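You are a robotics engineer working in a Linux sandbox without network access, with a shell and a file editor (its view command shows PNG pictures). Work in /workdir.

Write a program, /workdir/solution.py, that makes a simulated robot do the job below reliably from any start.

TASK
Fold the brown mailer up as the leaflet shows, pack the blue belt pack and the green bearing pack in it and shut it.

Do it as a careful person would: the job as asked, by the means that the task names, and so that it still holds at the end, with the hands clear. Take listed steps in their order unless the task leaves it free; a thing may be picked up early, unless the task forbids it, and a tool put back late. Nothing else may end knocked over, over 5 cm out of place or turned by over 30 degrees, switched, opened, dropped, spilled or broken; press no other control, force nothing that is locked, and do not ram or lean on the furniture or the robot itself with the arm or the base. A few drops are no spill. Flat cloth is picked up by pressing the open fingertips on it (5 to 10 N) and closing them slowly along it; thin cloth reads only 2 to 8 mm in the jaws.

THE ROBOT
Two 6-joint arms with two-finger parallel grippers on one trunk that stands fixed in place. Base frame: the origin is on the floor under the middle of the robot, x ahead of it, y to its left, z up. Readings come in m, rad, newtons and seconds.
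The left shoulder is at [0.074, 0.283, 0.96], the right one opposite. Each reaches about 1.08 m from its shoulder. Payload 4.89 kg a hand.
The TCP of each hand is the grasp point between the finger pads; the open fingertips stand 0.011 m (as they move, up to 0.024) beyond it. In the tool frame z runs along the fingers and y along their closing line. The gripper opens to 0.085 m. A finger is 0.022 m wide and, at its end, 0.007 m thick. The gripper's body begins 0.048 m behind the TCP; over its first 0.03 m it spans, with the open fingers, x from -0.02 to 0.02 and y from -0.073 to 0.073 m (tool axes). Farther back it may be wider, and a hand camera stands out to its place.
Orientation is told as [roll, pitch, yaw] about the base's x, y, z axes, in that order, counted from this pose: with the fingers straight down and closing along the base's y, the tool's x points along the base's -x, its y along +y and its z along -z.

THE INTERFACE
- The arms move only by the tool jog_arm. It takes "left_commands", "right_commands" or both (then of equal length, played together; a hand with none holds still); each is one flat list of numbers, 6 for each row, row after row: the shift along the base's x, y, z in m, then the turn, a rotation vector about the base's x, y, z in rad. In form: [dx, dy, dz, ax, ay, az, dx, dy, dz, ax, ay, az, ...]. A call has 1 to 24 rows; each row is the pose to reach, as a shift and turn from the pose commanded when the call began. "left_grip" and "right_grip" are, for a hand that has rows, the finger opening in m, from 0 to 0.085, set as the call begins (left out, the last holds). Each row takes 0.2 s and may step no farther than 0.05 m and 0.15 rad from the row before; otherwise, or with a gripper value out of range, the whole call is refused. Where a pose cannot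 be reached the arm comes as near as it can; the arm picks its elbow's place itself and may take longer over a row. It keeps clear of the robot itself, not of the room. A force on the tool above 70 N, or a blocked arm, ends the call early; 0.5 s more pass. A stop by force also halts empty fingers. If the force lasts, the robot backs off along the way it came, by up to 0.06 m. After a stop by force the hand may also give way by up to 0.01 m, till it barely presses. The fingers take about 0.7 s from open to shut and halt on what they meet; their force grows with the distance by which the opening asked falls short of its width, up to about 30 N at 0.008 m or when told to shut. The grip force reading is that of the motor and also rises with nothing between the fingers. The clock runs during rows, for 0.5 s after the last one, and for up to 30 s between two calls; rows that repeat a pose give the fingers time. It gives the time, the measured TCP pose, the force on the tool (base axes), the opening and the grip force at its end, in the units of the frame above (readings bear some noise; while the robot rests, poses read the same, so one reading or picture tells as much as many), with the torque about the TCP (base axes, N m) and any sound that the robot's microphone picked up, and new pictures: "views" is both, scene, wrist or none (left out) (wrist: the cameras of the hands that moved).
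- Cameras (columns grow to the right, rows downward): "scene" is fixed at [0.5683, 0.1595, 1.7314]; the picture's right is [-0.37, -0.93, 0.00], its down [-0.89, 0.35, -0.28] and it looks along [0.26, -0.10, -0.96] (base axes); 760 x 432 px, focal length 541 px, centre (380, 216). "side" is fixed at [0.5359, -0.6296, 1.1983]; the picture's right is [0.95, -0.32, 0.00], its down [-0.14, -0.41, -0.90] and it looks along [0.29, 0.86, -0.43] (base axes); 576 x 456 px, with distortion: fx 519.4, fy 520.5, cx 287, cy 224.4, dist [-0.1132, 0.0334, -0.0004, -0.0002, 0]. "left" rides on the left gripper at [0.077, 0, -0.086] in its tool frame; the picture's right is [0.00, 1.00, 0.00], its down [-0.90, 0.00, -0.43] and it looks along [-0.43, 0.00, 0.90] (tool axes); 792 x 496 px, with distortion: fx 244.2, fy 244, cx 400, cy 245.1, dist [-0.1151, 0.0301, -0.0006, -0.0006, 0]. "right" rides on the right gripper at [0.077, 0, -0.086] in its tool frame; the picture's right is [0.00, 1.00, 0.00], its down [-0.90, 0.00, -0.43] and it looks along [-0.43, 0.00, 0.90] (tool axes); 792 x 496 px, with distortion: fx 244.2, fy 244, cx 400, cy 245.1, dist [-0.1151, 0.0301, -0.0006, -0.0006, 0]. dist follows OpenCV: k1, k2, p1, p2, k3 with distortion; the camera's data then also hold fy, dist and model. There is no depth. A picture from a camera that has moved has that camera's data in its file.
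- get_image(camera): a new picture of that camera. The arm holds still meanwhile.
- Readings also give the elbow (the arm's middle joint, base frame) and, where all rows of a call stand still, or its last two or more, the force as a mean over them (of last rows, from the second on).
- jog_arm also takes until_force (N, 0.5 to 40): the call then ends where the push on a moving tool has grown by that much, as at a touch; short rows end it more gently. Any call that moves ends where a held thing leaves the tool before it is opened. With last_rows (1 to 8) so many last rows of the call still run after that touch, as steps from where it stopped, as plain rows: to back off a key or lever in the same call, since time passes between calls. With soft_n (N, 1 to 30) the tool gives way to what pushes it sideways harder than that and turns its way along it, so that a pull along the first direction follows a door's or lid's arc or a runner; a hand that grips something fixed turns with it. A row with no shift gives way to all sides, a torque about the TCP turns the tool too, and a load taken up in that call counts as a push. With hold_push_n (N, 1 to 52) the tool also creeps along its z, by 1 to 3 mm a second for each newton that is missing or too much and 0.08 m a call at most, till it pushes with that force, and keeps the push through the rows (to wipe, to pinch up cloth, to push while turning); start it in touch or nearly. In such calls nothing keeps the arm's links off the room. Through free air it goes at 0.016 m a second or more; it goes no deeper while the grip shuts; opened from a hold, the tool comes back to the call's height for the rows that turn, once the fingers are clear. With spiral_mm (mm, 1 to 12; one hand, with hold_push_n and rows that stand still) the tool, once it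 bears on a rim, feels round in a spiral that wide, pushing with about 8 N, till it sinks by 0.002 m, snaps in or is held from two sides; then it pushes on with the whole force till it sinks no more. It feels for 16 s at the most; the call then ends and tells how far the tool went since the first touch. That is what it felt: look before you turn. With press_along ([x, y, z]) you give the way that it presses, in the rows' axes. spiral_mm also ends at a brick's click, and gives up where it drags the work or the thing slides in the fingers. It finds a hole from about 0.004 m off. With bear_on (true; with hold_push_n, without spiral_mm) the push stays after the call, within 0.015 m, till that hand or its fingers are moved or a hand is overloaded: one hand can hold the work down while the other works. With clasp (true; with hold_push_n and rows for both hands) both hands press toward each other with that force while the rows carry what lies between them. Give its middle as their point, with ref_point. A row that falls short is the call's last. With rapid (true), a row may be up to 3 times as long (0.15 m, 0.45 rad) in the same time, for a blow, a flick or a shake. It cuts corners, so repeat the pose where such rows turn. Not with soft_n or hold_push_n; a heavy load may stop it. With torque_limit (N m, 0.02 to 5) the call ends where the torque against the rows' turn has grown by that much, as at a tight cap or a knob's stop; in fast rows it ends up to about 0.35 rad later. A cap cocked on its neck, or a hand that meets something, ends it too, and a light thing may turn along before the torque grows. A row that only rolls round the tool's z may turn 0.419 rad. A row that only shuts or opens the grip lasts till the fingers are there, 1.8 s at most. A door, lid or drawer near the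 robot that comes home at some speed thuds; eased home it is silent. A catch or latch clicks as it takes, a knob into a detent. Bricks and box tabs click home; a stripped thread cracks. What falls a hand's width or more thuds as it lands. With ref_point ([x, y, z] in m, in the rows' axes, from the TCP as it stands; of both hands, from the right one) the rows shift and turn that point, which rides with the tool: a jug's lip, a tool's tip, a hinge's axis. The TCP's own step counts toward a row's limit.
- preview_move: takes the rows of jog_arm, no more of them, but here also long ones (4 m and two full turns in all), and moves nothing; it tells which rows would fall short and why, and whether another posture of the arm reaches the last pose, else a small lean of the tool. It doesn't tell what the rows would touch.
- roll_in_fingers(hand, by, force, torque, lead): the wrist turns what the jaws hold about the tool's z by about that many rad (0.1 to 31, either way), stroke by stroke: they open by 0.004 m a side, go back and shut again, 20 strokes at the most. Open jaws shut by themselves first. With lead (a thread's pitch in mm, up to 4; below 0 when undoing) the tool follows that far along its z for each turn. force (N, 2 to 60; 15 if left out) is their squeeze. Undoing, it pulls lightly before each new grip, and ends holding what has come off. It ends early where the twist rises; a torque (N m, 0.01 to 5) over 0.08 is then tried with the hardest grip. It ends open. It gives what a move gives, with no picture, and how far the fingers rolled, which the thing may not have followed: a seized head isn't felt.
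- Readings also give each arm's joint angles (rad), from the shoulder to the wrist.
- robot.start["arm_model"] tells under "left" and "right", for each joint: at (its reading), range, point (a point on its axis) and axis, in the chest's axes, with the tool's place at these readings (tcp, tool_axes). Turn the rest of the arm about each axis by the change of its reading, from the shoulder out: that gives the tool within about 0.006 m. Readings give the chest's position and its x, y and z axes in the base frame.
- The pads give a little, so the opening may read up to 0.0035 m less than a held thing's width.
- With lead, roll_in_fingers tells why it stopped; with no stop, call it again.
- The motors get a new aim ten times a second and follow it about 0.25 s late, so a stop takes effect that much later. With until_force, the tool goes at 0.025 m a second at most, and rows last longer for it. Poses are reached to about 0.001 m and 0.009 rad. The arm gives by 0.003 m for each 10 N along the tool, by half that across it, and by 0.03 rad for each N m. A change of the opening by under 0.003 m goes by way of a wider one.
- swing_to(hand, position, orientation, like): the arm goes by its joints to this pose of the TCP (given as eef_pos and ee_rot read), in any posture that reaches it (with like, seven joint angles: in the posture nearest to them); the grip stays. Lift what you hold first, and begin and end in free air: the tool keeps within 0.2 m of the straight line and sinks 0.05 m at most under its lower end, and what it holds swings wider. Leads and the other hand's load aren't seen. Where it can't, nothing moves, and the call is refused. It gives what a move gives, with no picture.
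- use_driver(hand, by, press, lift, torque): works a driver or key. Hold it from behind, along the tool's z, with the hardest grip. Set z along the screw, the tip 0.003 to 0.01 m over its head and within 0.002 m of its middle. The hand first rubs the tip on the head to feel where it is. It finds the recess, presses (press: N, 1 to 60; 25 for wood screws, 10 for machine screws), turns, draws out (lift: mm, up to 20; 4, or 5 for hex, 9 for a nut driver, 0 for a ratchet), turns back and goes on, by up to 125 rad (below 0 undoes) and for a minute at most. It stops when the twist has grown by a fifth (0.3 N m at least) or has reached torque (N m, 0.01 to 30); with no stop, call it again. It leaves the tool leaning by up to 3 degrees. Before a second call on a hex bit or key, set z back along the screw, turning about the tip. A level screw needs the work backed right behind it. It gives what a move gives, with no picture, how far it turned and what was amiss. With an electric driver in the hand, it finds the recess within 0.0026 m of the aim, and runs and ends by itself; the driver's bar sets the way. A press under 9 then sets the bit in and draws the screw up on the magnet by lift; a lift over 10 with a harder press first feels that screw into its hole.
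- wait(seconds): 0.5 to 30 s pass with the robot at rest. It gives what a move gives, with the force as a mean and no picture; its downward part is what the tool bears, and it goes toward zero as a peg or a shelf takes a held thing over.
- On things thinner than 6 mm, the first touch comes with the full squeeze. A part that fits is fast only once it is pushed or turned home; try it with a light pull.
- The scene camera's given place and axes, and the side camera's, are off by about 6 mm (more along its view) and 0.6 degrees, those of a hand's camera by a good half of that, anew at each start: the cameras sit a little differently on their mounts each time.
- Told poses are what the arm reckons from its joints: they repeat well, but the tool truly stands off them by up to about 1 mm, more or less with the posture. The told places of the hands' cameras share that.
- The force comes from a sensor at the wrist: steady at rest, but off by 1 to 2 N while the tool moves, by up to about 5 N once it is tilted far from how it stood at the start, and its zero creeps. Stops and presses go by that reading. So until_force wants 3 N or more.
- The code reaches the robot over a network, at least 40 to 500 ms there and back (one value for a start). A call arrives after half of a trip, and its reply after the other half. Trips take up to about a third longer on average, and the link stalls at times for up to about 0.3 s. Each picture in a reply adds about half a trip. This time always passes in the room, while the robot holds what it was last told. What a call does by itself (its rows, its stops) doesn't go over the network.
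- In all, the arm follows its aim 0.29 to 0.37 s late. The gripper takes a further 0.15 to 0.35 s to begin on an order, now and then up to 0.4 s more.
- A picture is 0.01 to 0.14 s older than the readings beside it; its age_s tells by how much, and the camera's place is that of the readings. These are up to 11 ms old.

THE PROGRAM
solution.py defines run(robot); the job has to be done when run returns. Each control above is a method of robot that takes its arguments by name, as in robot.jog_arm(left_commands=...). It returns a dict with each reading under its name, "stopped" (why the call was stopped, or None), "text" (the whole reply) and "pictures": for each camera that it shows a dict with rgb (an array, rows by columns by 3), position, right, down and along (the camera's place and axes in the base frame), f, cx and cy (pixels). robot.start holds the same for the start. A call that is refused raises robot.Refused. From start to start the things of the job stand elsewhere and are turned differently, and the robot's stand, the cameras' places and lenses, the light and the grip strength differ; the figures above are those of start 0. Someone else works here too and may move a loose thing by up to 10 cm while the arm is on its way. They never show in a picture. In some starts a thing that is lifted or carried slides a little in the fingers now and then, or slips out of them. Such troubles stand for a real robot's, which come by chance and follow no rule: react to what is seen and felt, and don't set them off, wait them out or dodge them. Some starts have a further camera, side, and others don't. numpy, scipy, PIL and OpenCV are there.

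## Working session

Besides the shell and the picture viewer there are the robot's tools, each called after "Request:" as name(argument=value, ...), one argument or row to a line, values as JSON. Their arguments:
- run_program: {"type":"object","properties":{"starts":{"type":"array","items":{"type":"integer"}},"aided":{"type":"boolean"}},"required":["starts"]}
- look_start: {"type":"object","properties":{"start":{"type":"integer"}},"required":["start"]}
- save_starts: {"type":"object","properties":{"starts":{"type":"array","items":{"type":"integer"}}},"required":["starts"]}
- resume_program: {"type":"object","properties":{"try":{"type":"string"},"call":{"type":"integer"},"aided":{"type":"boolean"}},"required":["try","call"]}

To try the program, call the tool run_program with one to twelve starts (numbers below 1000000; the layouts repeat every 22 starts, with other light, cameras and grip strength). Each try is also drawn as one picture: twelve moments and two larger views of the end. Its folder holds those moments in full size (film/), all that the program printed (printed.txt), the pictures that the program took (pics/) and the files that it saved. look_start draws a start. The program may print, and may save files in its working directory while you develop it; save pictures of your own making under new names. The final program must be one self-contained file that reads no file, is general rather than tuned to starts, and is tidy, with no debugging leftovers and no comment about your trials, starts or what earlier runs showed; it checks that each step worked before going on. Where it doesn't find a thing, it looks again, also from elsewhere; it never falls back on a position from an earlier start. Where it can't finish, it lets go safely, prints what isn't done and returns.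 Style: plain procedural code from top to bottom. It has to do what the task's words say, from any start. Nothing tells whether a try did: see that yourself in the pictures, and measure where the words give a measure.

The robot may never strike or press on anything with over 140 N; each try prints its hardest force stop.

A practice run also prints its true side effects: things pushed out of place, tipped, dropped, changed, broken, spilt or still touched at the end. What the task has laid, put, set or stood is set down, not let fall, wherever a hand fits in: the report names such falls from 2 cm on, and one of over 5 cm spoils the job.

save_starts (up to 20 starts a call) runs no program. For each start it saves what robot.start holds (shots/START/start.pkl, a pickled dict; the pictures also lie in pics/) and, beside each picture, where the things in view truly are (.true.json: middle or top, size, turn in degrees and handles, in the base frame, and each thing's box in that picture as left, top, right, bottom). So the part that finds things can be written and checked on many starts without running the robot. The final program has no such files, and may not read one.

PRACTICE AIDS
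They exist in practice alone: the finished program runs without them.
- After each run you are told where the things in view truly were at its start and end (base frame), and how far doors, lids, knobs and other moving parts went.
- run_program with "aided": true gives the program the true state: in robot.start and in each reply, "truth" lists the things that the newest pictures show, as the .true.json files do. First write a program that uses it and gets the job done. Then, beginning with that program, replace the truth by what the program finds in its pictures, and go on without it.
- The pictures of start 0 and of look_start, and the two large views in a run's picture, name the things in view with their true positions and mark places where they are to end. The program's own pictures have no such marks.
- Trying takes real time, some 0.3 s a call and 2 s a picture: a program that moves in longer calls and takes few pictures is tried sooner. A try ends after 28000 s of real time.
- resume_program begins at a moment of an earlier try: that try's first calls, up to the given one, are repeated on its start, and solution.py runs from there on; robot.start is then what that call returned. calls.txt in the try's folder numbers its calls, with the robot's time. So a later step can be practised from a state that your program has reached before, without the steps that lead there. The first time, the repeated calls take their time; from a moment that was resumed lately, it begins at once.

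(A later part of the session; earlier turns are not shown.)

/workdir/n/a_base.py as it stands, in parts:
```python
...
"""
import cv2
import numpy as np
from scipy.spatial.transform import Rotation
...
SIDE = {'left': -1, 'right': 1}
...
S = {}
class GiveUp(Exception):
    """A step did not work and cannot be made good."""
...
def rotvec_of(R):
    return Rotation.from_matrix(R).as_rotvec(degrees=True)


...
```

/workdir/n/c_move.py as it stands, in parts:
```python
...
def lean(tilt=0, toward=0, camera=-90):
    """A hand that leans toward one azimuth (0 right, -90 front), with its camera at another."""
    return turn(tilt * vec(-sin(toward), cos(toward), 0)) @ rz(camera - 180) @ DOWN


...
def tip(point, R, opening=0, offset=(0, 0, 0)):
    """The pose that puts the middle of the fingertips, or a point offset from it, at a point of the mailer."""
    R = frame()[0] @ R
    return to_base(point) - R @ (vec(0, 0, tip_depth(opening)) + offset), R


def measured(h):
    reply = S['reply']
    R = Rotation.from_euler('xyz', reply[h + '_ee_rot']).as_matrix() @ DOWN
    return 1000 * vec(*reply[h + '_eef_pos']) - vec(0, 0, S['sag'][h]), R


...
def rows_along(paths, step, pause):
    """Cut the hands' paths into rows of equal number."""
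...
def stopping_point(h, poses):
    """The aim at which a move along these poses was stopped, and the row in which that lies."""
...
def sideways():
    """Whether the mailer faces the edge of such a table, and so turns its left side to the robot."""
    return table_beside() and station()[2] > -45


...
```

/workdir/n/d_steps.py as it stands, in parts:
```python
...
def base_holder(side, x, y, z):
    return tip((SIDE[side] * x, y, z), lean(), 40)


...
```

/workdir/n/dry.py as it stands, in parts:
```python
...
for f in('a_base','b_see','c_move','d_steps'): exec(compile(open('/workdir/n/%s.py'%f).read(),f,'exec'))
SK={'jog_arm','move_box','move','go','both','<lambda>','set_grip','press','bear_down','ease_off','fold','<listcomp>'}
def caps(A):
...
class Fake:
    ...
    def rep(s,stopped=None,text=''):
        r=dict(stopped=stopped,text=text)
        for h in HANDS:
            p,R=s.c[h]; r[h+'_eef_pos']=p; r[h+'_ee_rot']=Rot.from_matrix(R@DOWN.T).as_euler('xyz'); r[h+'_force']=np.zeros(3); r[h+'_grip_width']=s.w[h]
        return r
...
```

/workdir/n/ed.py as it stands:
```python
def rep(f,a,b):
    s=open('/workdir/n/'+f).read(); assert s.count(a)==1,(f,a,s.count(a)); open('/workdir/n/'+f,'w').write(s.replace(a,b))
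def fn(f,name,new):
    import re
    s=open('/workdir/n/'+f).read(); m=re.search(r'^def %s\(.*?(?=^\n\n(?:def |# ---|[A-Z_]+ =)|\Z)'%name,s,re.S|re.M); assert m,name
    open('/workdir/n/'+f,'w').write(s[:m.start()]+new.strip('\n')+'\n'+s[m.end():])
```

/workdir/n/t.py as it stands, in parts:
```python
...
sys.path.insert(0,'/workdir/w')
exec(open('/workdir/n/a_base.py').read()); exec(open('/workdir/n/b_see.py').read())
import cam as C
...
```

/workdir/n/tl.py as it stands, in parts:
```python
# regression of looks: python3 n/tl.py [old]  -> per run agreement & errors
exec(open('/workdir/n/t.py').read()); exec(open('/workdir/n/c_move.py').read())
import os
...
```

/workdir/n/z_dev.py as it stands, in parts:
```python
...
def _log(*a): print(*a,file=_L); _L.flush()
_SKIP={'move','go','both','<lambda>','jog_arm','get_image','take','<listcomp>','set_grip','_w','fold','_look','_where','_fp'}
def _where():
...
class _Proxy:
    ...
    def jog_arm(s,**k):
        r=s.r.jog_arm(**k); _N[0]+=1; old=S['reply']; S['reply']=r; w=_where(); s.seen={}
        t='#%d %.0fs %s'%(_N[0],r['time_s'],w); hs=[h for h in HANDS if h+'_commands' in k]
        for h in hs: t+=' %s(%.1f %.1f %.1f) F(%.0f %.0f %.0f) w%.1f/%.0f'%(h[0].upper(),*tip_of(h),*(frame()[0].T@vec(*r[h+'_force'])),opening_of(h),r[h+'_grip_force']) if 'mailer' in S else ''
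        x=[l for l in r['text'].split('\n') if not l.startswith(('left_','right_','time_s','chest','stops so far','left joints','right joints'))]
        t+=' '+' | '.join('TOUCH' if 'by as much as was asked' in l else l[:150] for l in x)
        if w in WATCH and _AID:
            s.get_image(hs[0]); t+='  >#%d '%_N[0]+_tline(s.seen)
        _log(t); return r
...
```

```bash
cd /workdir; python3 - <<'E'
exec(open('/workdir/n/ed.py').read())
rep('a_base.py',"import cv2\n","import re\n\nimport cv2\n")
fn('c_move.py','move','''
def play(rows, **options):
    """One call of jog_arm with these poses. Gives why it was stopped, and how many rows it has dealt with."""
    commands = {}
    for h, poses in rows.items():
        p0, R0 = S['aim'][h]
        commands[h + '_commands'] = [float(v) for p, R in poses
                                     for v in np.r_[(p - p0) / 1000, np.radians(rotvec_of(R @ R0.T))]]
    reply = S['reply'] = S['robot'].jog_arm(**commands, **options)
    S['clicks'] += reply['text'].count('click')
    stopped, guarded = reply['stopped'] or '', 'until_force' in options
    short = re.search(r'out of reach.*?row (\\d+).*?short by ([\\d.]+) m and ([\\d.]+) rad', reply['text'])
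    overloaded = 'passed its limit' in stopped
    for h, poses in rows.items():
        S['aim'][h], done = stopping_point(h, [S['aim'][h]] + poses) if stopped else (poses[-1], len(poses))
        if short or overloaded or 'the measured one' in stopped and not guarded:
            S['aim'][h] = measured(h)
    if overloaded and not guarded or 'blocked' in stopped:
        raise GiveUp('an arm ran into something')
    if short and (float(short[2]) > 0.012 or float(short[3]) > 0.1):
        raise GiveUp('a pose was out of reach')
    return ('', int(short[1])) if short else (stopped, done)


def move(paths, grips=None, step=40, pause=1, carrying=False, **options):
    """Move the hands along their paths. False if a touch, or the loss of what is carried, ended it."""
    rows = rows_along({h: p if isinstance(p, list) else [p] for h, p in paths.items()}, step, pause)
    grips = {h + '_grip': float(w) / 1000 for h, w in (grips or {}).items() if w is not None}
    while any(rows.values()):
        stopped, done = play({h: r[:24] for h, r in rows.items()}, **grips, **options)
        if stopped and (carrying or 'left the tool' not in stopped):
            return False
        rows, grips = {h: r[done:] for h, r in rows.items()}, {}
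        if any(rows.values()):
            rows = rows_along(rows, step, 0)
    return True
''')
rep('d_steps.py',"""    return tip((SIDE[side] * x, y, z), lean(), 40)
""","""    return tip((SIDE[side] * x, y, z), lean(7 * sideways(), 90), 40)
""")
for f,a,b in(('z_dev.py',"_SKIP={'move',","_SKIP={'play','move',"),('dry.py',"SK={'jog_arm',","SK={'play','jog_arm',")): rep(f,a,b)
rep('z_dev.py',"l[:150] for l in x","l[:260] for l in x")
E
sed -n '/^def rows_along/,/^def stopping/p' n/c_move.py; python3 n/dry.py 0,12 | cut -c1-150
for s in 101 102 103 105 106 107 108 109 110 111; do echo "$s $(grep -c . runs/051_start$s/log.txt) shut x$(grep -c 'shut_lid L.*TOUCH' runs/051_start$s/log.txt) ears x$(grep -c 'hold_ears R' runs/051_start$s/log.txt) latch $(grep -c 'latch_side' runs/051_start$s/log.txt) wrap $(grep -c 'wrap_side' runs/051_start$s/log.txt) ok0: $(grep 'ok=0' runs/051_start$s/log.txt | awk '{print $3}' | tr '\n' ' ') mina $(grep -o ' a=[0-9.]*' runs/051_start$s/log.txt | sort | head -2 | tr '\n' ' ') grips $(grep GRIP runs/051_start$s/log.txt | awk -F, '{printf "%s%s", $4,$3}')"; done
```

```text
def rows_along(paths, step, pause):
    """Cut the hands' paths into rows of equal number."""
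    rows = {h: [S['aim'][h]] for h in paths}
    for i in range(max(map(len, paths.values()))):
        legs = {h: (rows[h][-1], path[min(i, len(path) - 1)]) for h, path in paths.items()}
        count = max(max(np.linalg.norm(b[0] - a[0]) / step, np.linalg.norm(rotvec_of(b[1] @ a[1].T)) / 8)
                    for a, b in legs.values())
        count = max(1, int(np.ceil(count - 1e-6)))
        for h, (a, b) in legs.items():
            rows[h] += [between(a, b, k / count) for k in range(1, count + 1)]
    return {h: r[1:] + r[-1:] * pause for h, r in rows.items()}


def stopping_point(h, poses):
START 0
   blue [-282.   76.] 10 ['left', -180, 0, 'stow', 0, 8, 45, 67, 10]
   green [282. 102.] -86 ['right', -90, 0, 'stow', 0, 4, 75, 85, -86]
The mailer is folded, packed and shut.
  t 441 calls 184
     raise_front_wall r arm=0.01 beam=0.01
     fold_ear r arm=0.01
     fold_ear l arm=0.01
START 12
   blue [-116. -282.] 80 ['right', -180, 0, 'stow', 0, 8, 45, 67, 80]
   green [-207.  183.] 70 ['left', -270, 0, 'stow', 0, 4, 75, 85, 70]
The mailer is folded, packed and shut.
  t 494 calls 201
     hold_base l box=0.01
     fold_ear r arm=0.01
101 246 shut x0 ears x4 latch 15 wrap 30 ok0:  mina  a=0.54  a=0.72  grips  'stow' 0 'shift' 15 'stow' 0
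102 232 shut x0 ears x4 latch 15 wrap 29 ok0:  mina  a=0.65  a=0.74  grips  'stow' 0 'stow' 0
103 255 shut x0 ears x4 latch 15 wrap 31 ok0:  mina  a=0.64  a=0.73  grips  'stow' 0 'shift' 25 'stow' 0 'stow' 0
105 232 shut x0 ears x4 latch 15 wrap 29 ok0:  mina  a=0.60  a=0.70  grips  'stow' 0 'stow' 0
106 243 shut x0 ears x4 latch 15 wrap 26 ok0:  mina  a=0.62  a=0.72  grips  'stow' 0 'shift' 41 'stow' 0
107 242 shut x0 ears x4 latch 15 wrap 26 ok0:  mina  a=0.61  a=0.77  grips  'stow' 0 'shift' 33 'stow' 0
108 232 shut x0 ears x4 latch 15 wrap 30 ok0:  mina  a=0.62  a=0.74  grips  'stow' 0 'stow' 0
109 252 shut x0 ears x4 latch 15 wrap 27 ok0:  mina  a=0.63  a=0.79  grips  'stow' 0 'stow' 0 'shift' 25 'stow' 0
110 233 shut x0 ears x4 latch 15 wrap 29 ok0:  mina  a=0.63  a=0.73  grips  'stow' 0 'stow' 0
111 232 shut x0 ears x4 latch 19 wrap 26 ok0:  mina  a=0.54  a=0.72  grips  'stow' 0 'stow' 0
```

```bash
cd /workdir; cat > n/ends.py <<'E'
# contact sheet of the last hand pictures of a batch: python3 n/ends.py 051
import sys,glob,cv2,numpy as np
ims=[]
for d in sorted(glob.glob('/workdir/runs/%s_*'%sys.argv[1]),key=lambda s:int(s.split('start')[1])):
    f=cv2.imread(d+'/film.png'); h=f.shape[0]; im=cv2.resize(f[600:,:],None,fx=.5,fy=.5,interpolation=cv2.INTER_AREA) if len(sys.argv)>2 else None
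    if im is None:
        im=cv2.imread(sorted(glob.glob(d+'/film/*.png'))[-1]); im=cv2.resize(im,(420,240),interpolation=cv2.INTER_AREA)
    cv2.putText(im,d.split('start')[1],(4,22),0,.7,(0,255,255),2); ims.append(im)
n=2 if len(sys.argv)>2 else 3
while len(ims)%n: ims.append(ims[0]*0)
H=min(i.shape[0] for i in ims); ims=[i[:H] for i in ims]
cv2.imwrite('/tmp/e.png',np.vstack([np.hstack(ims[i:i+n]) for i in range(0,len(ims),n)]))
E
python3 n/ends.py 051; ./lg 051_start105 "== shut" 30 | cut -c1-140; ls runs/051_start105/pics | tail -3; ./lg 051_start103 "== pack_both" 100 "GRIP|PACK|carry" | cut -c1-150
```

```text
/workdir/runs/051_start105
== shut call 220 edge -80.0 68.5 1.2
#221 446s hold_box R(97.8 -14.7 66.5) F(1 -2 -0) w0.0/20 
#222 448s bear/hold_box R(97.8 -14.4 57.7) F(1 -2 1) w0.0/15 TOUCH
#223 450s pres/hold_box R(96.9 -14.2 57.5) F(3 -4 17) w0.0/15 
#224 454s shut_lid L(-20.4 40.6 153.6) F(1 -1 1) w85.1/0 
#225 457s shut_lid L(-20.4 -52.9 112.0) F(1 1 2) w78.7/1 
#226 458s shut_lid L(-20.4 -53.1 108.8) F(1 1 2) w70.7/0 
#227 461s shut_lid L(-20.5 -8.0 81.3) F(1 -3 3) w71.7/1 
#228 464s shut_lid L(-20.6 -20.3 68.3) F(1 2 4) w70.7/2 
#229 466s shut_lid L(-20.8 -38.2 65.9) F(1 1 4) w70.7/2 
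#230 467s shut_lid L(-20.7 -35.8 56.3) F(-1 2 10) w72.0/4 
#231 472s shut_lid L(-200.7 -0.9 144.0) F(1 -0 1) w70.1/0 
#232 473s ease/free_box R(97.7 -14.8 62.9) F(1 -1 -1) w0.0/20 
#233 477s free_box R(200.3 0.2 135.4) F(-0 -1 -0) w0.0/20 
   LOOK #235 is_shut ok=1 a=0.98 (678 75 -89.0) front=87 back=92 lid=92 flap=90
END cpu 16
The mailer is folded, packed and shut.
275_left.png
276_right.json
276_right.png
/workdir/runs/051_start103
   GRIP ['left', 0, 0, 'stow', 0, 8, 45, 67, np.float64(-59.86717060571431)]
   PACK blue 1 0.28 (-228 208) -60 []
   PACK blue 1 0.28 (-228 208) -60 []
#157 327s carry L(-0.1 -1.7 29.9) F(-0 0 1) w44.5/24 
#158 329s carry L(-0.1 -1.4 12.7) F(-1 -1 0) w44.5/23 
#159 331s carry L(-0.1 -1.4 13.6) F(-1 -0 1) w50.4/0 
#160 332s carry L(-0.1 -1.6 123.0) F(-0 -0 -0) w50.4/0 
#161 336s carry L(-200.0 0.1 138.1) F(0 -0 -0) w50.4/0 R(199.9 -0.0 135.8) F(-0 -0 0) w33.6/0 
   PACK blue 2 0.39 (-3 -1) 1 []
   PACK blue 2 0.39 (-4 29) 1 []
   GRIP ['right', 0, 25, 'shift', 0, 3.5, 40, 62, np.float64(-29.127534542069895)]
   PACK green 1 0.38 (197 297) -29 []
   PACK green 1 0.39 (197 297) -29 []
#180 360s carry R(225.4 24.3 18.6) F(-1 1 0) w40.0/24 
#181 361s carry R(225.2 25.0 7.8) F(-1 0 1) w40.0/23 TOUCH
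#182 363s carry R(225.5 24.7 8.9) F(-1 0 0) w48.0/0 
#183 365s carry R(225.3 24.6 122.9) F(-1 0 1) w48.0/0 
#184 367s carry L(-199.8 0.0 136.1) F(0 0 0) w36.5/0 R(199.7 -0.0 137.3) F(-0 0 -0) w48.0/0 
   PACK green 2 0.39 (223 27) -50 []
   GRIP ['right', -90, 0, 'stow', 0, 3.5, 75, 85, np.float64(-50.168000743634366)]
   PACK green 1 0.36 (223 29) -50 []
   PACK green 1 0.23 (289 36) -44 []
   GRIP ['right', -90, 0, 'stow', 0, 3.5, 75, 85, np.float64(-44.168000743634366)]
   PACK green 1 0.36 (303 20) -50 []
   PACK green 1 0.44 (303 20) -50 []
#201 391s carry R(-0.5 -20.3 25.0) F(-2 1 1) w74.9/24 
#202 392s carry R(-0.3 -20.0 6.9) F(-1 0 2) w74.9/24 TOUCH
#203 394s carry R(-0.2 -20.0 9.9) F(-0 -0 0) w82.9/0 
#204 396s carry R(-0.3 -20.0 132.2) F(-1 1 0) w83.2/0 
#205 398s carry L(-199.8 -0.0 136.4) F(-1 -1 1) w36.5/0 R(200.2 0.0 147.7) F(-1 0 1) w83.2/0 
   PACK green 2 0.48 (-0 -18) 1 []
The mailer is folded, packed and shut.
```

View /tmp/e.png

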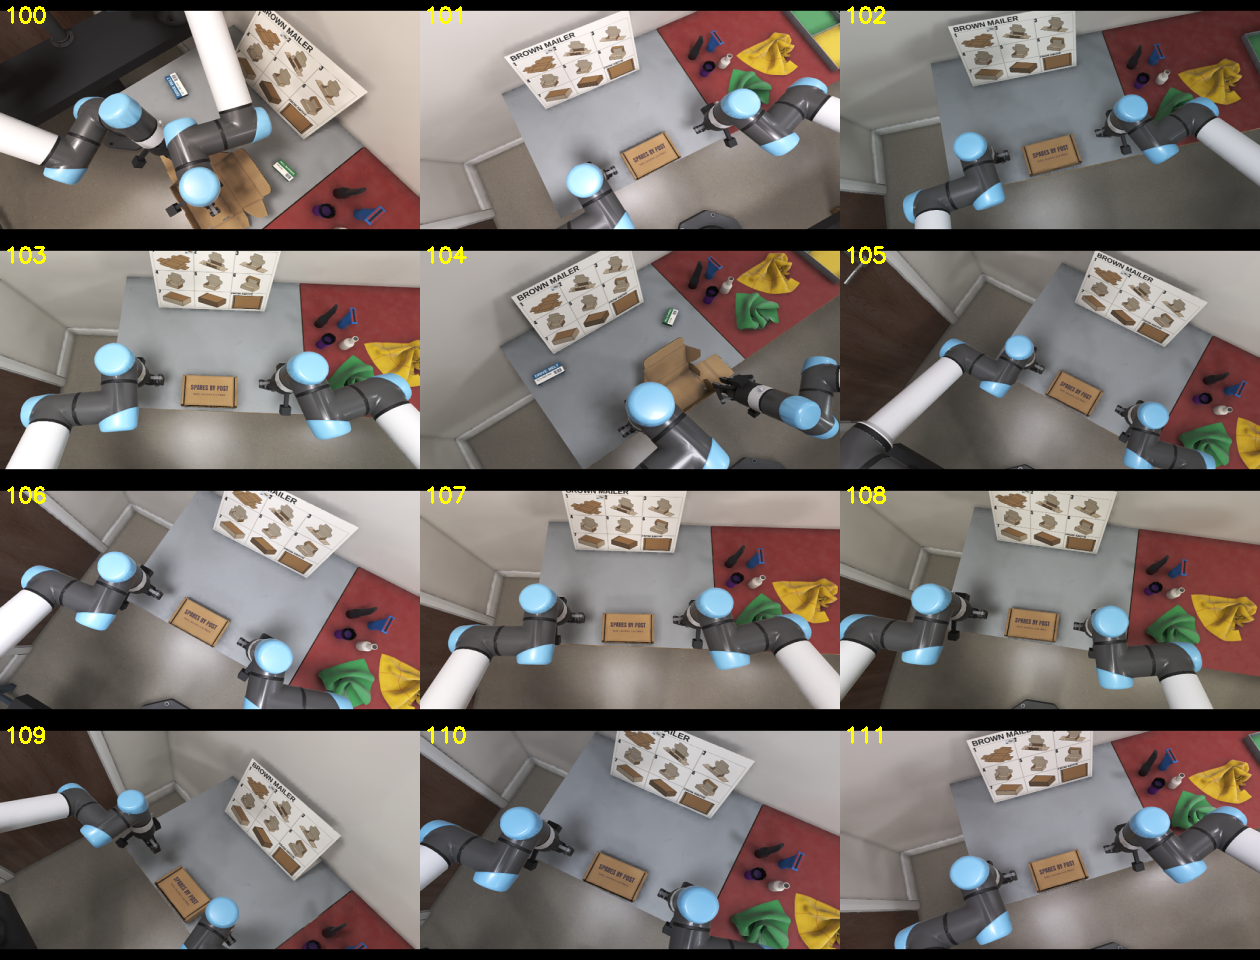

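```bash
cd /workdir; ./mk
```

```text
UNDEFINED _AID in jog_arm
UNDEFINED _AID in _look
```

Request:
run_program(
  starts=[112,113,114,115,116,117,118,119,120,121,122,123],
)

```text
start 112: the program ran to its end; ended at 561 s after 247 calls; force stops 0; side effects: none; picture: runs/052_start112/film.png
truly, at the start (base frame, m): brown mailer middle [0.746, 0.159, 0.741], turned -106.0 degrees; blue belt pack middle [0.927, 0.406, 0.748], turned -30.0 degrees; brown mailer inside top [0.75, 0.158, 0.743], turned -106.0 degrees; green bearing pack middle [0.954, -0.094, 0.748], turned 153.0 degrees; brown mailer right inner wall middle [0.696, -0.021, 0.741], turned to 0.0 degrees (shut 90.0, open 0.0); brown mailer right wall top middle [0.704, 0.009, 0.741], turned to 0.0 degrees (shut 90.0, open 0.0); brown mailer right outer wall middle [0.713, 0.041, 0.741], turned to -0.0 degrees (shut 90.0, open 0.0); brown mailer right front ear middle [0.634, 0.071, 0.741], turned to -0.0 degrees (shut 90.0, open 0.0); brown mailer right back ear middle [0.796, 0.025, 0.741], turned to 0.0 degrees (shut 90.0, open 0.0); brown mailer left front ear middle [0.696, 0.292, 0.741], turned to -0.0 degrees (shut 90.0, open 0.0); green cloth middle [0.738, -0.399, 0.755], its own corners [[0.784, -0.355, 0.741], [0.672, -0.386, 0.741], [0.655, -0.457, 0.741], [0.863, -0.426, 0.741]], 30% lying open; purple dusting nozzle middle [0.902, -0.305, 0.779], turned -90.0 degrees; brown mailer front wall middle [0.664, 0.182, 0.741], turned to 0.0 degrees (shut 90.0, open 0.0); brown mailer right lid wing middle [0.882, 0.013, 0.741], turned to 0.0 degrees (shut 90.0, open 0.0); brown mailer left outer wall middle [0.779, 0.277, 0.741], turned to -0.0 degrees (shut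 90.0, open 0.0); brown mailer left wall top middle [0.788, 0.308, 0.741], turned to 0.0 degrees (shut 90.0, open 0.0)
truly, at the end (base frame, m): brown mailer middle [0.68, 0.16, 0.741], turned -89.0 degrees; blue belt pack middle [0.709, 0.162, 0.751], turned -90.0 degrees; brown mailer inside top [0.684, 0.16, 0.743], turned -89.0 degrees; green bearing pack middle [0.662, 0.16, 0.751], turned 91.0 degrees; brown mailer left wall top middle [0.679, 0.25, 0.799], turned to 91.7 degrees (shut 90.0, open 0.0); brown mailer right wall top middle [0.681, 0.07, 0.799], turned to 92.8 degrees (shut 90.0, open 0.0); brown mailer left outer wall middle [0.679, 0.254, 0.771], turned to 89.5 degrees (shut 90.0, open 0.0); brown mailer right outer wall middle [0.681, 0.067, 0.771], turned to 89.5 degrees (shut 90.0, open 0.0); brown mailer left lid wing middle [0.679, 0.242, 0.776], turned to 91.1 degrees (shut 90.0, open 0.0); brown mailer left inner wall middle [0.679, 0.247, 0.771], turned to 87.6 degrees (shut 90.0, open 0.0); brown mailer right lid wing middle [0.681, 0.079, 0.776], turned to 91.4 degrees (shut 90.0, open 0.0); brown mailer right inner wall middle [0.681, 0.074, 0.771], turned to 86.5 degrees (shut 90.0, open 0.0); brown mailer left back ear middle [0.71, 0.251, 0.769], turned to 89.5 degrees (shut 90.0, open 0.0); brown mailer left front ear middle [0.645, 0.25, 0.771], turned to 89.5 degrees (shut 90.0, open 0.0); brown mailer right front ear middle [0.647, 0.07, 0.771], turned to 89.5 degrees (shut 90.0, open 0.0); brown mailer right back ear middle [0.712, 0.07, 0.769], turned to 89.5 degrees (shut 90.0, open 0.0)
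truly, parts that move: brown mailer right inner wall turns from 90 (shut) to 0 (open) degrees: 0 at the start, 0 to 108.8 on the way, 86.5 at the end; brown mailer right wall top turns from 90 (shut) to 0 (open) degrees: 0 at the start, 0 to 95.6 on the way, 92.8 at the end; brown mailer right outer wall turns from 90 (shut) to 0 (open) degrees: -0 at the start, -0 to 90.4 on the way, 89.5 at the end; brown mailer right front ear turns from 90 (shut) to 0 (open) degrees: -0 at the start, -20.5 to 154.2 on the way, 89.5 at the end; brown mailer right back ear turns from 90 (shut) to 0 (open) degrees: 0 at the start, -16.6 to 160.5 on the way, 89.5 at the end; brown mailer left front ear turns from 90 (shut) to 0 (open) degrees: -0 at the start, -20.5 to 159.1 on the way, 89.5 at the end; brown mailer front wall turns from 90 (shut) to 0 (open) degrees: 0 at the start, -0.8 to 142.8 on the way, 85 at the end; brown mailer right lid wing turns from 90 (shut) to 0 (open) degrees: 0 at the start, 0 to 172 on the way, 91.4 at the end
The mailer is folded, packed and shut.

start 113: the program ran to its end; ended at 471 s after 232 calls; force stops 0; side effects: none; picture: runs/052_start113/film.png
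truly, at the start (base frame, m): brown mailer middle [0.745, 0.05, 0.741], turned -90.0 degrees; blue belt pack middle [0.836, 0.354, 0.748], turned -87.0 degrees; brown mailer inside top [0.749, 0.05, 0.743], turned -90.0 degrees; green bearing pack middle [0.858, -0.163, 0.748], turned -85.0 degrees; brown mailer left front ear middle [0.661, 0.164, 0.741], turned to -0.0 degrees (shut 90.0, open 0.0); brown mailer right front ear middle [0.661, -0.065, 0.741], turned to -0.0 degrees (shut 90.0, open 0.0); brown mailer left inner wall middle [0.745, 0.236, 0.741], turned to 0.0 degrees (shut 90.0, open 0.0); brown mailer left wall top middle [0.745, 0.205, 0.741], turned to 0.0 degrees (shut 90.0, open 0.0); brown mailer right inner wall middle [0.746, -0.137, 0.741], turned to 0.0 degrees (shut 90.0, open 0.0); brown mailer left outer wall middle [0.745, 0.172, 0.741], turned to -0.0 degrees (shut 90.0, open 0.0); brown mailer right wall top middle [0.746, -0.105, 0.741], turned to 0.0 degrees (shut 90.0, open 0.0); brown mailer right outer wall middle [0.746, -0.073, 0.741], turned to -0.0 degrees (shut 90.0, open 0.0); brown mailer front wall middle [0.66, 0.05, 0.741], turned to 0.0 degrees (shut 90.0, open 0.0); brown mailer right back ear middle [0.83, -0.065, 0.741], turned to 0.0 degrees (shut 90.0, open 0.0); brown mailer left back ear middle [0.829, 0.165, 0.741], turned to 0.0 degrees (shut 90.0, open 0.0)
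truly, at the end (base frame, m): brown mailer middle [0.676, 0.096, 0.741], turned -89.0 degrees; blue belt pack middle [0.705, 0.097, 0.751], turned -88.0 degrees; brown mailer inside top [0.68, 0.096, 0.743], turned -89.0 degrees; green bearing pack middle [0.654, 0.094, 0.751], turned -88.0 degrees; brown mailer left wall top middle [0.674, 0.186, 0.799], turned to 92.1 degrees (shut 90.0, open 0.0); brown mailer right wall top middle [0.679, 0.006, 0.799], turned to 93.0 degrees (shut 90.0, open 0.0); brown mailer left outer wall middle [0.674, 0.19, 0.771], turned to 89.5 degrees (shut 90.0, open 0.0); brown mailer right outer wall middle [0.679, 0.003, 0.771], turned to 89.5 degrees (shut 90.0, open 0.0); brown mailer left lid wing middle [0.674, 0.178, 0.776], turned to 90.0 degrees (shut 90.0, open 0.0); brown mailer left inner wall middle [0.674, 0.182, 0.771], turned to 87.2 degrees (shut 90.0, open 0.0); brown mailer right lid wing middle [0.679, 0.014, 0.776], turned to 90.4 degrees (shut 90.0, open 0.0); brown mailer right inner wall middle [0.678, 0.01, 0.771], turned to 86.3 degrees (shut 90.0, open 0.0); brown mailer left back ear middle [0.705, 0.187, 0.769], turned to 89.5 degrees (shut 90.0, open 0.0); brown mailer left front ear middle [0.641, 0.185, 0.77], turned to 89.5 degrees (shut 90.0, open 0.0); brown mailer right front ear middle [0.646, 0.005, 0.77], turned to 89.5 degrees (shut 90.0, open 0.0); brown mailer right back ear middle [0.709, 0.007, 0.769], turned to 89.5 degrees (shut 90.0, open 0.0)
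truly, parts that move: brown mailer left front ear turns from 90 (shut) to 0 (open) degrees: -0 at the start, -26.7 to 160.4 on the way, 89.5 at the end; brown mailer right front ear turns from 90 (shut) to 0 (open) degrees: -0 at the start, -26.7 to 153.9 on the way, 89.5 at the end; brown mailer left inner wall turns from 90 (shut) to 0 (open) degrees: 0 at the start, 0 to 108.9 on the way, 87.2 at the end; brown mailer left wall top turns from 90 (shut) to 0 (open) degrees: 0 at the start, 0 to 99.5 on the way, 92.1 at the end; brown mailer right inner wall turns from 90 (shut) to 0 (open) degrees: 0 at the start, 0 to 108.7 on the way, 86.3 at the end; brown mailer left outer wall turns from 90 (shut) to 0 (open) degrees: -0 at the start, -0 to 90.4 on the way, 89.5 at the end; brown mailer right wall top turns from 90 (shut) to 0 (open) degrees: 0 at the start, 0 to 98.9 on the way, 93 at the end; brown mailer right outer wall turns from 90 (shut) to 0 (open) degrees: -0 at the start, -0 to 90.4 on the way, 89.5 at the end
The mailer is folded, packed and shut.

start 114: the program ran to its end; ended at 510 s after 236 calls; force stops 0; side effects: none; picture: runs/052_start114/film.png
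truly, at the start (base frame, m): brown mailer middle [0.764, 0.074, 0.741], turned -125.0 degrees; blue belt pack middle [0.756, 0.306, 0.748], turned -144.0 degrees; brown mailer inside top [0.767, 0.072, 0.743], turned -125.0 degrees; green bearing pack middle [0.841, -0.225, 0.748], turned -141.0 degrees; brown mailer right inner wall middle [0.656, -0.078, 0.741], turned to 0.0 degrees (shut 90.0, open 0.0); brown mailer right wall top middle [0.675, -0.052, 0.741], turned to 0.0 degrees (shut 90.0, open 0.0); brown mailer right outer wall middle [0.693, -0.026, 0.741], turned to -0.0 degrees (shut 90.0, open 0.0); brown mailer right back ear middle [0.767, -0.068, 0.741], turned to 0.0 degrees (shut 90.0, open 0.0); brown mailer right front ear middle [0.629, 0.029, 0.741], turned to -0.0 degrees (shut 90.0, open 0.0); brown mailer right lid wing middle [0.844, -0.108, 0.741], turned to 0.0 degrees (shut 90.0, open 0.0); brown mailer left front ear middle [0.762, 0.217, 0.741], turned to -0.0 degrees (shut 90.0, open 0.0); brown mailer front wall middle [0.694, 0.124, 0.741], turned to 0.0 degrees (shut 90.0, open 0.0); brown mailer back wall middle [0.834, 0.025, 0.741], turned to -0.0 degrees (shut 90.0, open 0.0); brown mailer lid middle [0.903, -0.023, 0.741], turned to -0.0 degrees (shut 90.0, open 0.0); purple dusting nozzle middle [0.902, -0.355, 0.779], turned -90.0 degrees; green cloth middle [0.738, -0.449, 0.755], its own corners [[0.784, -0.405, 0.741], [0.672, -0.436, 0.741], [0.655, -0.507, 0.741], [0.863, -0.476, 0.741]], 30% lying open
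truly, at the end (base frame, m): brown mailer middle [0.681, 0.079, 0.741], turned -89.0 degrees; blue belt pack middle [0.708, 0.079, 0.751], turned -88.0 degrees; brown mailer inside top [0.685, 0.079, 0.743], turned -89.0 degrees; green bearing pack middle [0.661, 0.078, 0.751], turned -89.0 degrees; brown mailer left wall top middle [0.679, 0.169, 0.799], turned to 92.3 degrees (shut 90.0, open 0.0); brown mailer right wall top middle [0.682, -0.011, 0.799], turned to 92.7 degrees (shut 90.0, open 0.0); brown mailer left outer wall middle [0.679, 0.173, 0.771], turned to 89.5 degrees (shut 90.0, open 0.0); brown mailer right outer wall middle [0.682, -0.014, 0.771], turned to 89.5 degrees (shut 90.0, open 0.0); brown mailer left lid wing middle [0.679, 0.161, 0.776], turned to 90.5 degrees (shut 90.0, open 0.0); brown mailer left inner wall middle [0.679, 0.166, 0.771], turned to 87.0 degrees (shut 90.0, open 0.0); brown mailer left front ear middle [0.645, 0.169, 0.771], turned to 89.5 degrees (shut 90.0, open 0.0); brown mailer right lid wing middle [0.682, -0.003, 0.776], turned to 89.8 degrees (shut 90.0, open 0.0); brown mailer left back ear middle [0.71, 0.17, 0.769], turned to 89.5 degrees (shut 90.0, open 0.0); brown mailer right inner wall middle [0.682, -0.007, 0.771], turned to 86.6 degrees (shut 90.0, open 0.0); brown mailer right front ear middle [0.649, -0.011, 0.771], turned to 89.5 degrees (shut 90.0, open 0.0); brown mailer right back ear middle [0.713, -0.01, 0.769], turned to 89.5 degrees (shut 90.0, open 0.0)
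truly, parts that move: brown mailer right inner wall turns from 90 (shut) to 0 (open) degrees: 0 at the start, 0 to 109.2 on the way, 86.6 at the end; brown mailer right wall top turns from 90 (shut) to 0 (open) degrees: 0 at the start, 0 to 98.4 on the way, 92.7 at the end; brown mailer right outer wall turns from 90 (shut) to 0 (open) degrees: -0 at the start, -0 to 90.4 on the way, 89.5 at the end; brown mailer right back ear turns from 90 (shut) to 0 (open) degrees: 0 at the start, -15.4 to 159.9 on the way, 89.5 at the end; brown mailer right front ear turns from 90 (shut) to 0 (open) degrees: -0 at the start, -17.6 to 153.8 on the way, 89.5 at the end; brown mailer right lid wing turns from 90 (shut) to 0 (open) degrees: 0 at the start, 0 to 172 on the way, 89.8 at the end; brown mailer left front ear turns from 90 (shut) to 0 (open) degrees: -0 at the start, -17.6 to 161 on the way, 89.5 at the end; brown mailer front wall turns from 90 (shut) to 0 (open) degrees: 0 at the start, -0.8 to 141.6 on the way, 85.6 at the end
The mailer is folded, packed and shut.

start 115: the program ran to its end; ended at 522 s after 248 calls; force stops 0; side effects: none; picture: runs/052_start115/film.png
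truly, at the start (base frame, m): brown mailer middle [0.722, 0.198, 0.741], turned -109.0 degrees; blue belt pack middle [0.972, 0.399, 0.748], turned 59.0 degrees; brown mailer inside top [0.725, 0.197, 0.743], turned -109.0 degrees; green bearing pack middle [0.895, -0.048, 0.748], turned -104.0 degrees; brown mailer left front ear middle [0.681, 0.335, 0.741], turned to -0.0 degrees (shut 90.0, open 0.0); brown mailer right inner wall middle [0.659, 0.023, 0.741], turned to 0.0 degrees (shut 90.0, open 0.0); brown mailer right wall top middle [0.67, 0.052, 0.741], turned to 0.0 degrees (shut 90.0, open 0.0); brown mailer left inner wall middle [0.784, 0.374, 0.741], turned to 0.0 degrees (shut 90.0, open 0.0); brown mailer left wall top middle [0.773, 0.345, 0.741], turned to 0.0 degrees (shut 90.0, open 0.0); green cloth middle [0.738, -0.299, 0.755], its own corners [[0.784, -0.255, 0.741], [0.672, -0.286, 0.741], [0.655, -0.357, 0.741], [0.863, -0.326, 0.741]], 30% lying open; brown mailer left outer wall middle [0.762, 0.314, 0.741], turned to -0.0 degrees (shut 90.0, open 0.0); brown mailer right outer wall middle [0.681, 0.083, 0.741], turned to -0.0 degrees (shut 90.0, open 0.0); brown mailer right front ear middle [0.604, 0.118, 0.741], turned to -0.0 degrees (shut 90.0, open 0.0); brown mailer front wall middle [0.641, 0.227, 0.741], turned to 0.0 degrees (shut 90.0, open 0.0); brown mailer right back ear middle [0.763, 0.062, 0.741], turned to 0.0 degrees (shut 90.0, open 0.0); purple dusting nozzle middle [0.902, -0.205, 0.779], turned -90.0 degrees
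truly, at the end (base frame, m): brown mailer middle [0.678, 0.167, 0.741], turned -87.0 degrees; blue belt pack middle [0.709, 0.171, 0.751], turned 93.0 degrees; brown mailer inside top [0.682, 0.167, 0.743], turned -87.0 degrees; green bearing pack middle [0.656, 0.166, 0.751], turned -87.0 degrees; brown mailer right wall top middle [0.683, 0.077, 0.799], turned to 92.4 degrees (shut 90.0, open 0.0); brown mailer left wall top middle [0.674, 0.257, 0.799], turned to 91.2 degrees (shut 90.0, open 0.0); brown mailer right outer wall middle [0.683, 0.074, 0.771], turned to 89.5 degrees (shut 90.0, open 0.0); brown mailer left outer wall middle [0.674, 0.261, 0.771], turned to 89.5 degrees (shut 90.0, open 0.0); brown mailer left lid wing middle [0.675, 0.249, 0.776], turned to 89.4 degrees (shut 90.0, open 0.0); brown mailer right lid wing middle [0.682, 0.086, 0.776], turned to 91.8 degrees (shut 90.0, open 0.0); brown mailer right inner wall middle [0.682, 0.081, 0.771], turned to 86.9 degrees (shut 90.0, open 0.0); brown mailer left inner wall middle [0.674, 0.254, 0.771], turned to 88.1 degrees (shut 90.0, open 0.0); brown mailer right front ear middle [0.649, 0.076, 0.771], turned to 89.5 degrees (shut 90.0, open 0.0); brown mailer left back ear middle [0.705, 0.259, 0.769], turned to 89.5 degrees (shut 90.0, open 0.0); brown mailer right back ear middle [0.714, 0.079, 0.769], turned to 89.5 degrees (shut 90.0, open 0.0); brown mailer left front ear middle [0.64, 0.256, 0.771], turned to 89.5 degrees (shut 90.0, open 0.0)
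truly, parts that move: brown mailer left front ear turns from 90 (shut) to 0 (open) degrees: -0 at the start, -20.5 to 160.5 on the way, 89.5 at the end; brown mailer right inner wall turns from 90 (shut) to 0 (open) degrees: 0 at the start, 0 to 109 on the way, 86.9 at the end; brown mailer right wall top turns from 90 (shut) to 0 (open) degrees: 0 at the start, 0 to 95.6 on the way, 92.4 at the end; brown mailer left inner wall turns from 90 (shut) to 0 (open) degrees: 0 at the start, 0 to 109.2 on the way, 88.1 at the end; brown mailer left wall top turns from 90 (shut) to 0 (open) degrees: 0 at the start, 0 to 93.5 on the way, 91.2 at the end; brown mailer left outer wall turns from 90 (shut) to 0 (open) degrees: -0 at the start, -0 to 90.4 on the way, 89.5 at the end; brown mailer right outer wall turns from 90 (shut) to 0 (open) degrees: -0 at the start, -0 to 90.4 on the way, 89.5 at the end; brown mailer right front ear turns from 90 (shut) to 0 (open) degrees: -0 at the start, -20.5 to 154.8 on the way, 89.5 at the end
The mailer is folded, packed and shut.

start 116: the program ran to its end; ended at 533 s after 248 calls; force stops 0; side effects: none; picture: runs/052_start116/film.png
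truly, at the start (base frame, m): brown mailer middle [0.778, 0.12, 0.741], turned -123.0 degrees; blue belt pack middle [0.935, 0.309, 0.748], turned -29.0 degrees; brown mailer inside top [0.781, 0.118, 0.743], turned -123.0 degrees; green bearing pack middle [0.941, -0.15, 0.748], turned 115.0 degrees; brown mailer right inner wall middle [0.677, -0.037, 0.741], turned to 0.0 degrees (shut 90.0, open 0.0); green cloth middle [0.738, -0.449, 0.755], its own corners [[0.784, -0.405, 0.741], [0.672, -0.436, 0.741], [0.655, -0.507, 0.741], [0.863, -0.476, 0.741]], 30% lying open; purple dusting nozzle middle [0.902, -0.355, 0.779], turned -90.0 degrees; brown mailer left front ear middle [0.769, 0.262, 0.741], turned to -0.0 degrees (shut 90.0, open 0.0); brown mailer right wall top middle [0.694, -0.01, 0.741], turned to 0.0 degrees (shut 90.0, open 0.0); brown mailer right back ear middle [0.787, -0.022, 0.741], turned to 0.0 degrees (shut 90.0, open 0.0); brown mailer right outer wall middle [0.712, 0.017, 0.741], turned to -0.0 degrees (shut 90.0, open 0.0); brown mailer right lid wing middle [0.866, -0.059, 0.741], turned to 0.0 degrees (shut 90.0, open 0.0); white narrow nozzle middle [0.902, -0.445, 0.782], turned -90.0 degrees; brown mailer left inner wall middle [0.879, 0.277, 0.741], turned to 0.0 degrees (shut 90.0, open 0.0); brown mailer left wall top middle [0.861, 0.251, 0.741], turned to 0.0 degrees (shut 90.0, open 0.0); brown mailer left outer wall middle [0.844, 0.223, 0.741], turned to -0.0 degrees (shut 90.0, open 0.0)
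truly, at the end (base frame, m): brown mailer middle [0.678, 0.083, 0.741], turned -89.0 degrees; blue belt pack middle [0.708, 0.084, 0.751], turned -89.0 degrees; brown mailer inside top [0.682, 0.083, 0.743], turned -89.0 degrees; green bearing pack middle [0.656, 0.082, 0.751], turned 91.0 degrees; brown mailer left wall top middle [0.677, 0.173, 0.799], turned to 92.6 degrees (shut 90.0, open 0.0); brown mailer right wall top middle [0.678, -0.007, 0.799], turned to 93.0 degrees (shut 90.0, open 0.0); brown mailer left outer wall middle [0.677, 0.177, 0.771], turned to 89.5 degrees (shut 90.0, open 0.0); brown mailer right outer wall middle [0.679, -0.011, 0.771], turned to 89.5 degrees (shut 90.0, open 0.0); brown mailer left lid wing middle [0.677, 0.164, 0.776], turned to 92.2 degrees (shut 90.0, open 0.0); brown mailer left inner wall middle [0.677, 0.169, 0.771], turned to 86.7 degrees (shut 90.0, open 0.0); brown mailer left back ear middle [0.708, 0.173, 0.769], turned to 89.5 degrees (shut 90.0, open 0.0); brown mailer right lid wing middle [0.679, 0.001, 0.776], turned to 90.9 degrees (shut 90.0, open 0.0); brown mailer left front ear middle [0.645, 0.173, 0.77], turned to 89.5 degrees (shut 90.0, open 0.0); brown mailer right inner wall middle [0.678, -0.003, 0.771], turned to 86.3 degrees (shut 90.0, open 0.0); brown mailer right front ear middle [0.646, -0.007, 0.77], turned to 89.5 degrees (shut 90.0, open 0.0); brown mailer right back ear middle [0.709, -0.007, 0.769], turned to 89.5 degrees (shut 90.0, open 0.0)
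truly, parts that move: brown mailer right inner wall turns from 90 (shut) to 0 (open) degrees: 0 at the start, 0 to 108.2 on the way, 86.3 at the end; brown mailer left front ear turns from 90 (shut) to 0 (open) degrees: -0 at the start, -19.7 to 158.6 on the way, 89.5 at the end; brown mailer right wall top turns from 90 (shut) to 0 (open) degrees: 0 at the start, 0 to 98.9 on the way, 93 at the end; brown mailer right back ear turns from 90 (shut) to 0 (open) degrees: 0 at the start, -14.5 to 161.9 on the way, 89.5 at the end; brown mailer right outer wall turns from 90 (shut) to 0 (open) degrees: -0 at the start, -0 to 90.4 on the way, 89.5 at the end; brown mailer right lid wing turns from 90 (shut) to 0 (open) degrees: 0 at the start, 0 to 172 on the way, 90.9 at the end; brown mailer left inner wall turns from 90 (shut) to 0 (open) degrees: 0 at the start, 0 to 109 on the way, 86.7 at the end; brown mailer left wall top turns from 90 (shut) to 0 (open) degrees: 0 at the start, 0 to 98.4 on the way, 92.6 at the end
The mailer is folded, packed and shut.

start 117: the program ran to its end; ended at 501 s after 236 calls; force stops 0; side effects: none; picture: runs/052_start117/film.png
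truly, at the start (base frame, m): brown mailer middle [0.751, 0.106, 0.741], turned -95.0 degrees; blue belt pack middle [0.933, 0.372, 0.748], turned -41.0 degrees; brown mailer inside top [0.755, 0.106, 0.743], turned -95.0 degrees; green bearing pack middle [0.914, -0.151, 0.748], turned 3.0 degrees; brown mailer right inner wall middle [0.735, -0.08, 0.741], turned to 0.0 degrees (shut 90.0, open 0.0); brown mailer right wall top middle [0.738, -0.048, 0.741], turned to 0.0 degrees (shut 90.0, open 0.0); brown mailer right front ear middle [0.657, -0.001, 0.741], turned to -0.0 degrees (shut 90.0, open 0.0); brown mailer right outer wall middle [0.74, -0.016, 0.741], turned to -0.0 degrees (shut 90.0, open 0.0); green cloth middle [0.738, -0.399, 0.755], its own corners [[0.784, -0.355, 0.741], [0.672, -0.386, 0.741], [0.655, -0.457, 0.741], [0.863, -0.426, 0.741]], 30% lying open; brown mailer right back ear middle [0.825, -0.015, 0.741], turned to 0.0 degrees (shut 90.0, open 0.0); purple dusting nozzle middle [0.902, -0.305, 0.779], turned -90.0 degrees; brown mailer left inner wall middle [0.767, 0.292, 0.741], turned to 0.0 degrees (shut 90.0, open 0.0); brown mailer left wall top middle [0.764, 0.261, 0.741], turned to 0.0 degrees (shut 90.0, open 0.0); brown mailer left front ear middle [0.677, 0.228, 0.741], turned to -0.0 degrees (shut 90.0, open 0.0); brown mailer left outer wall middle [0.761, 0.228, 0.741], turned to -0.0 degrees (shut 90.0, open 0.0); brown mailer front wall middle [0.666, 0.114, 0.741], turned to 0.0 degrees (shut 90.0, open 0.0)
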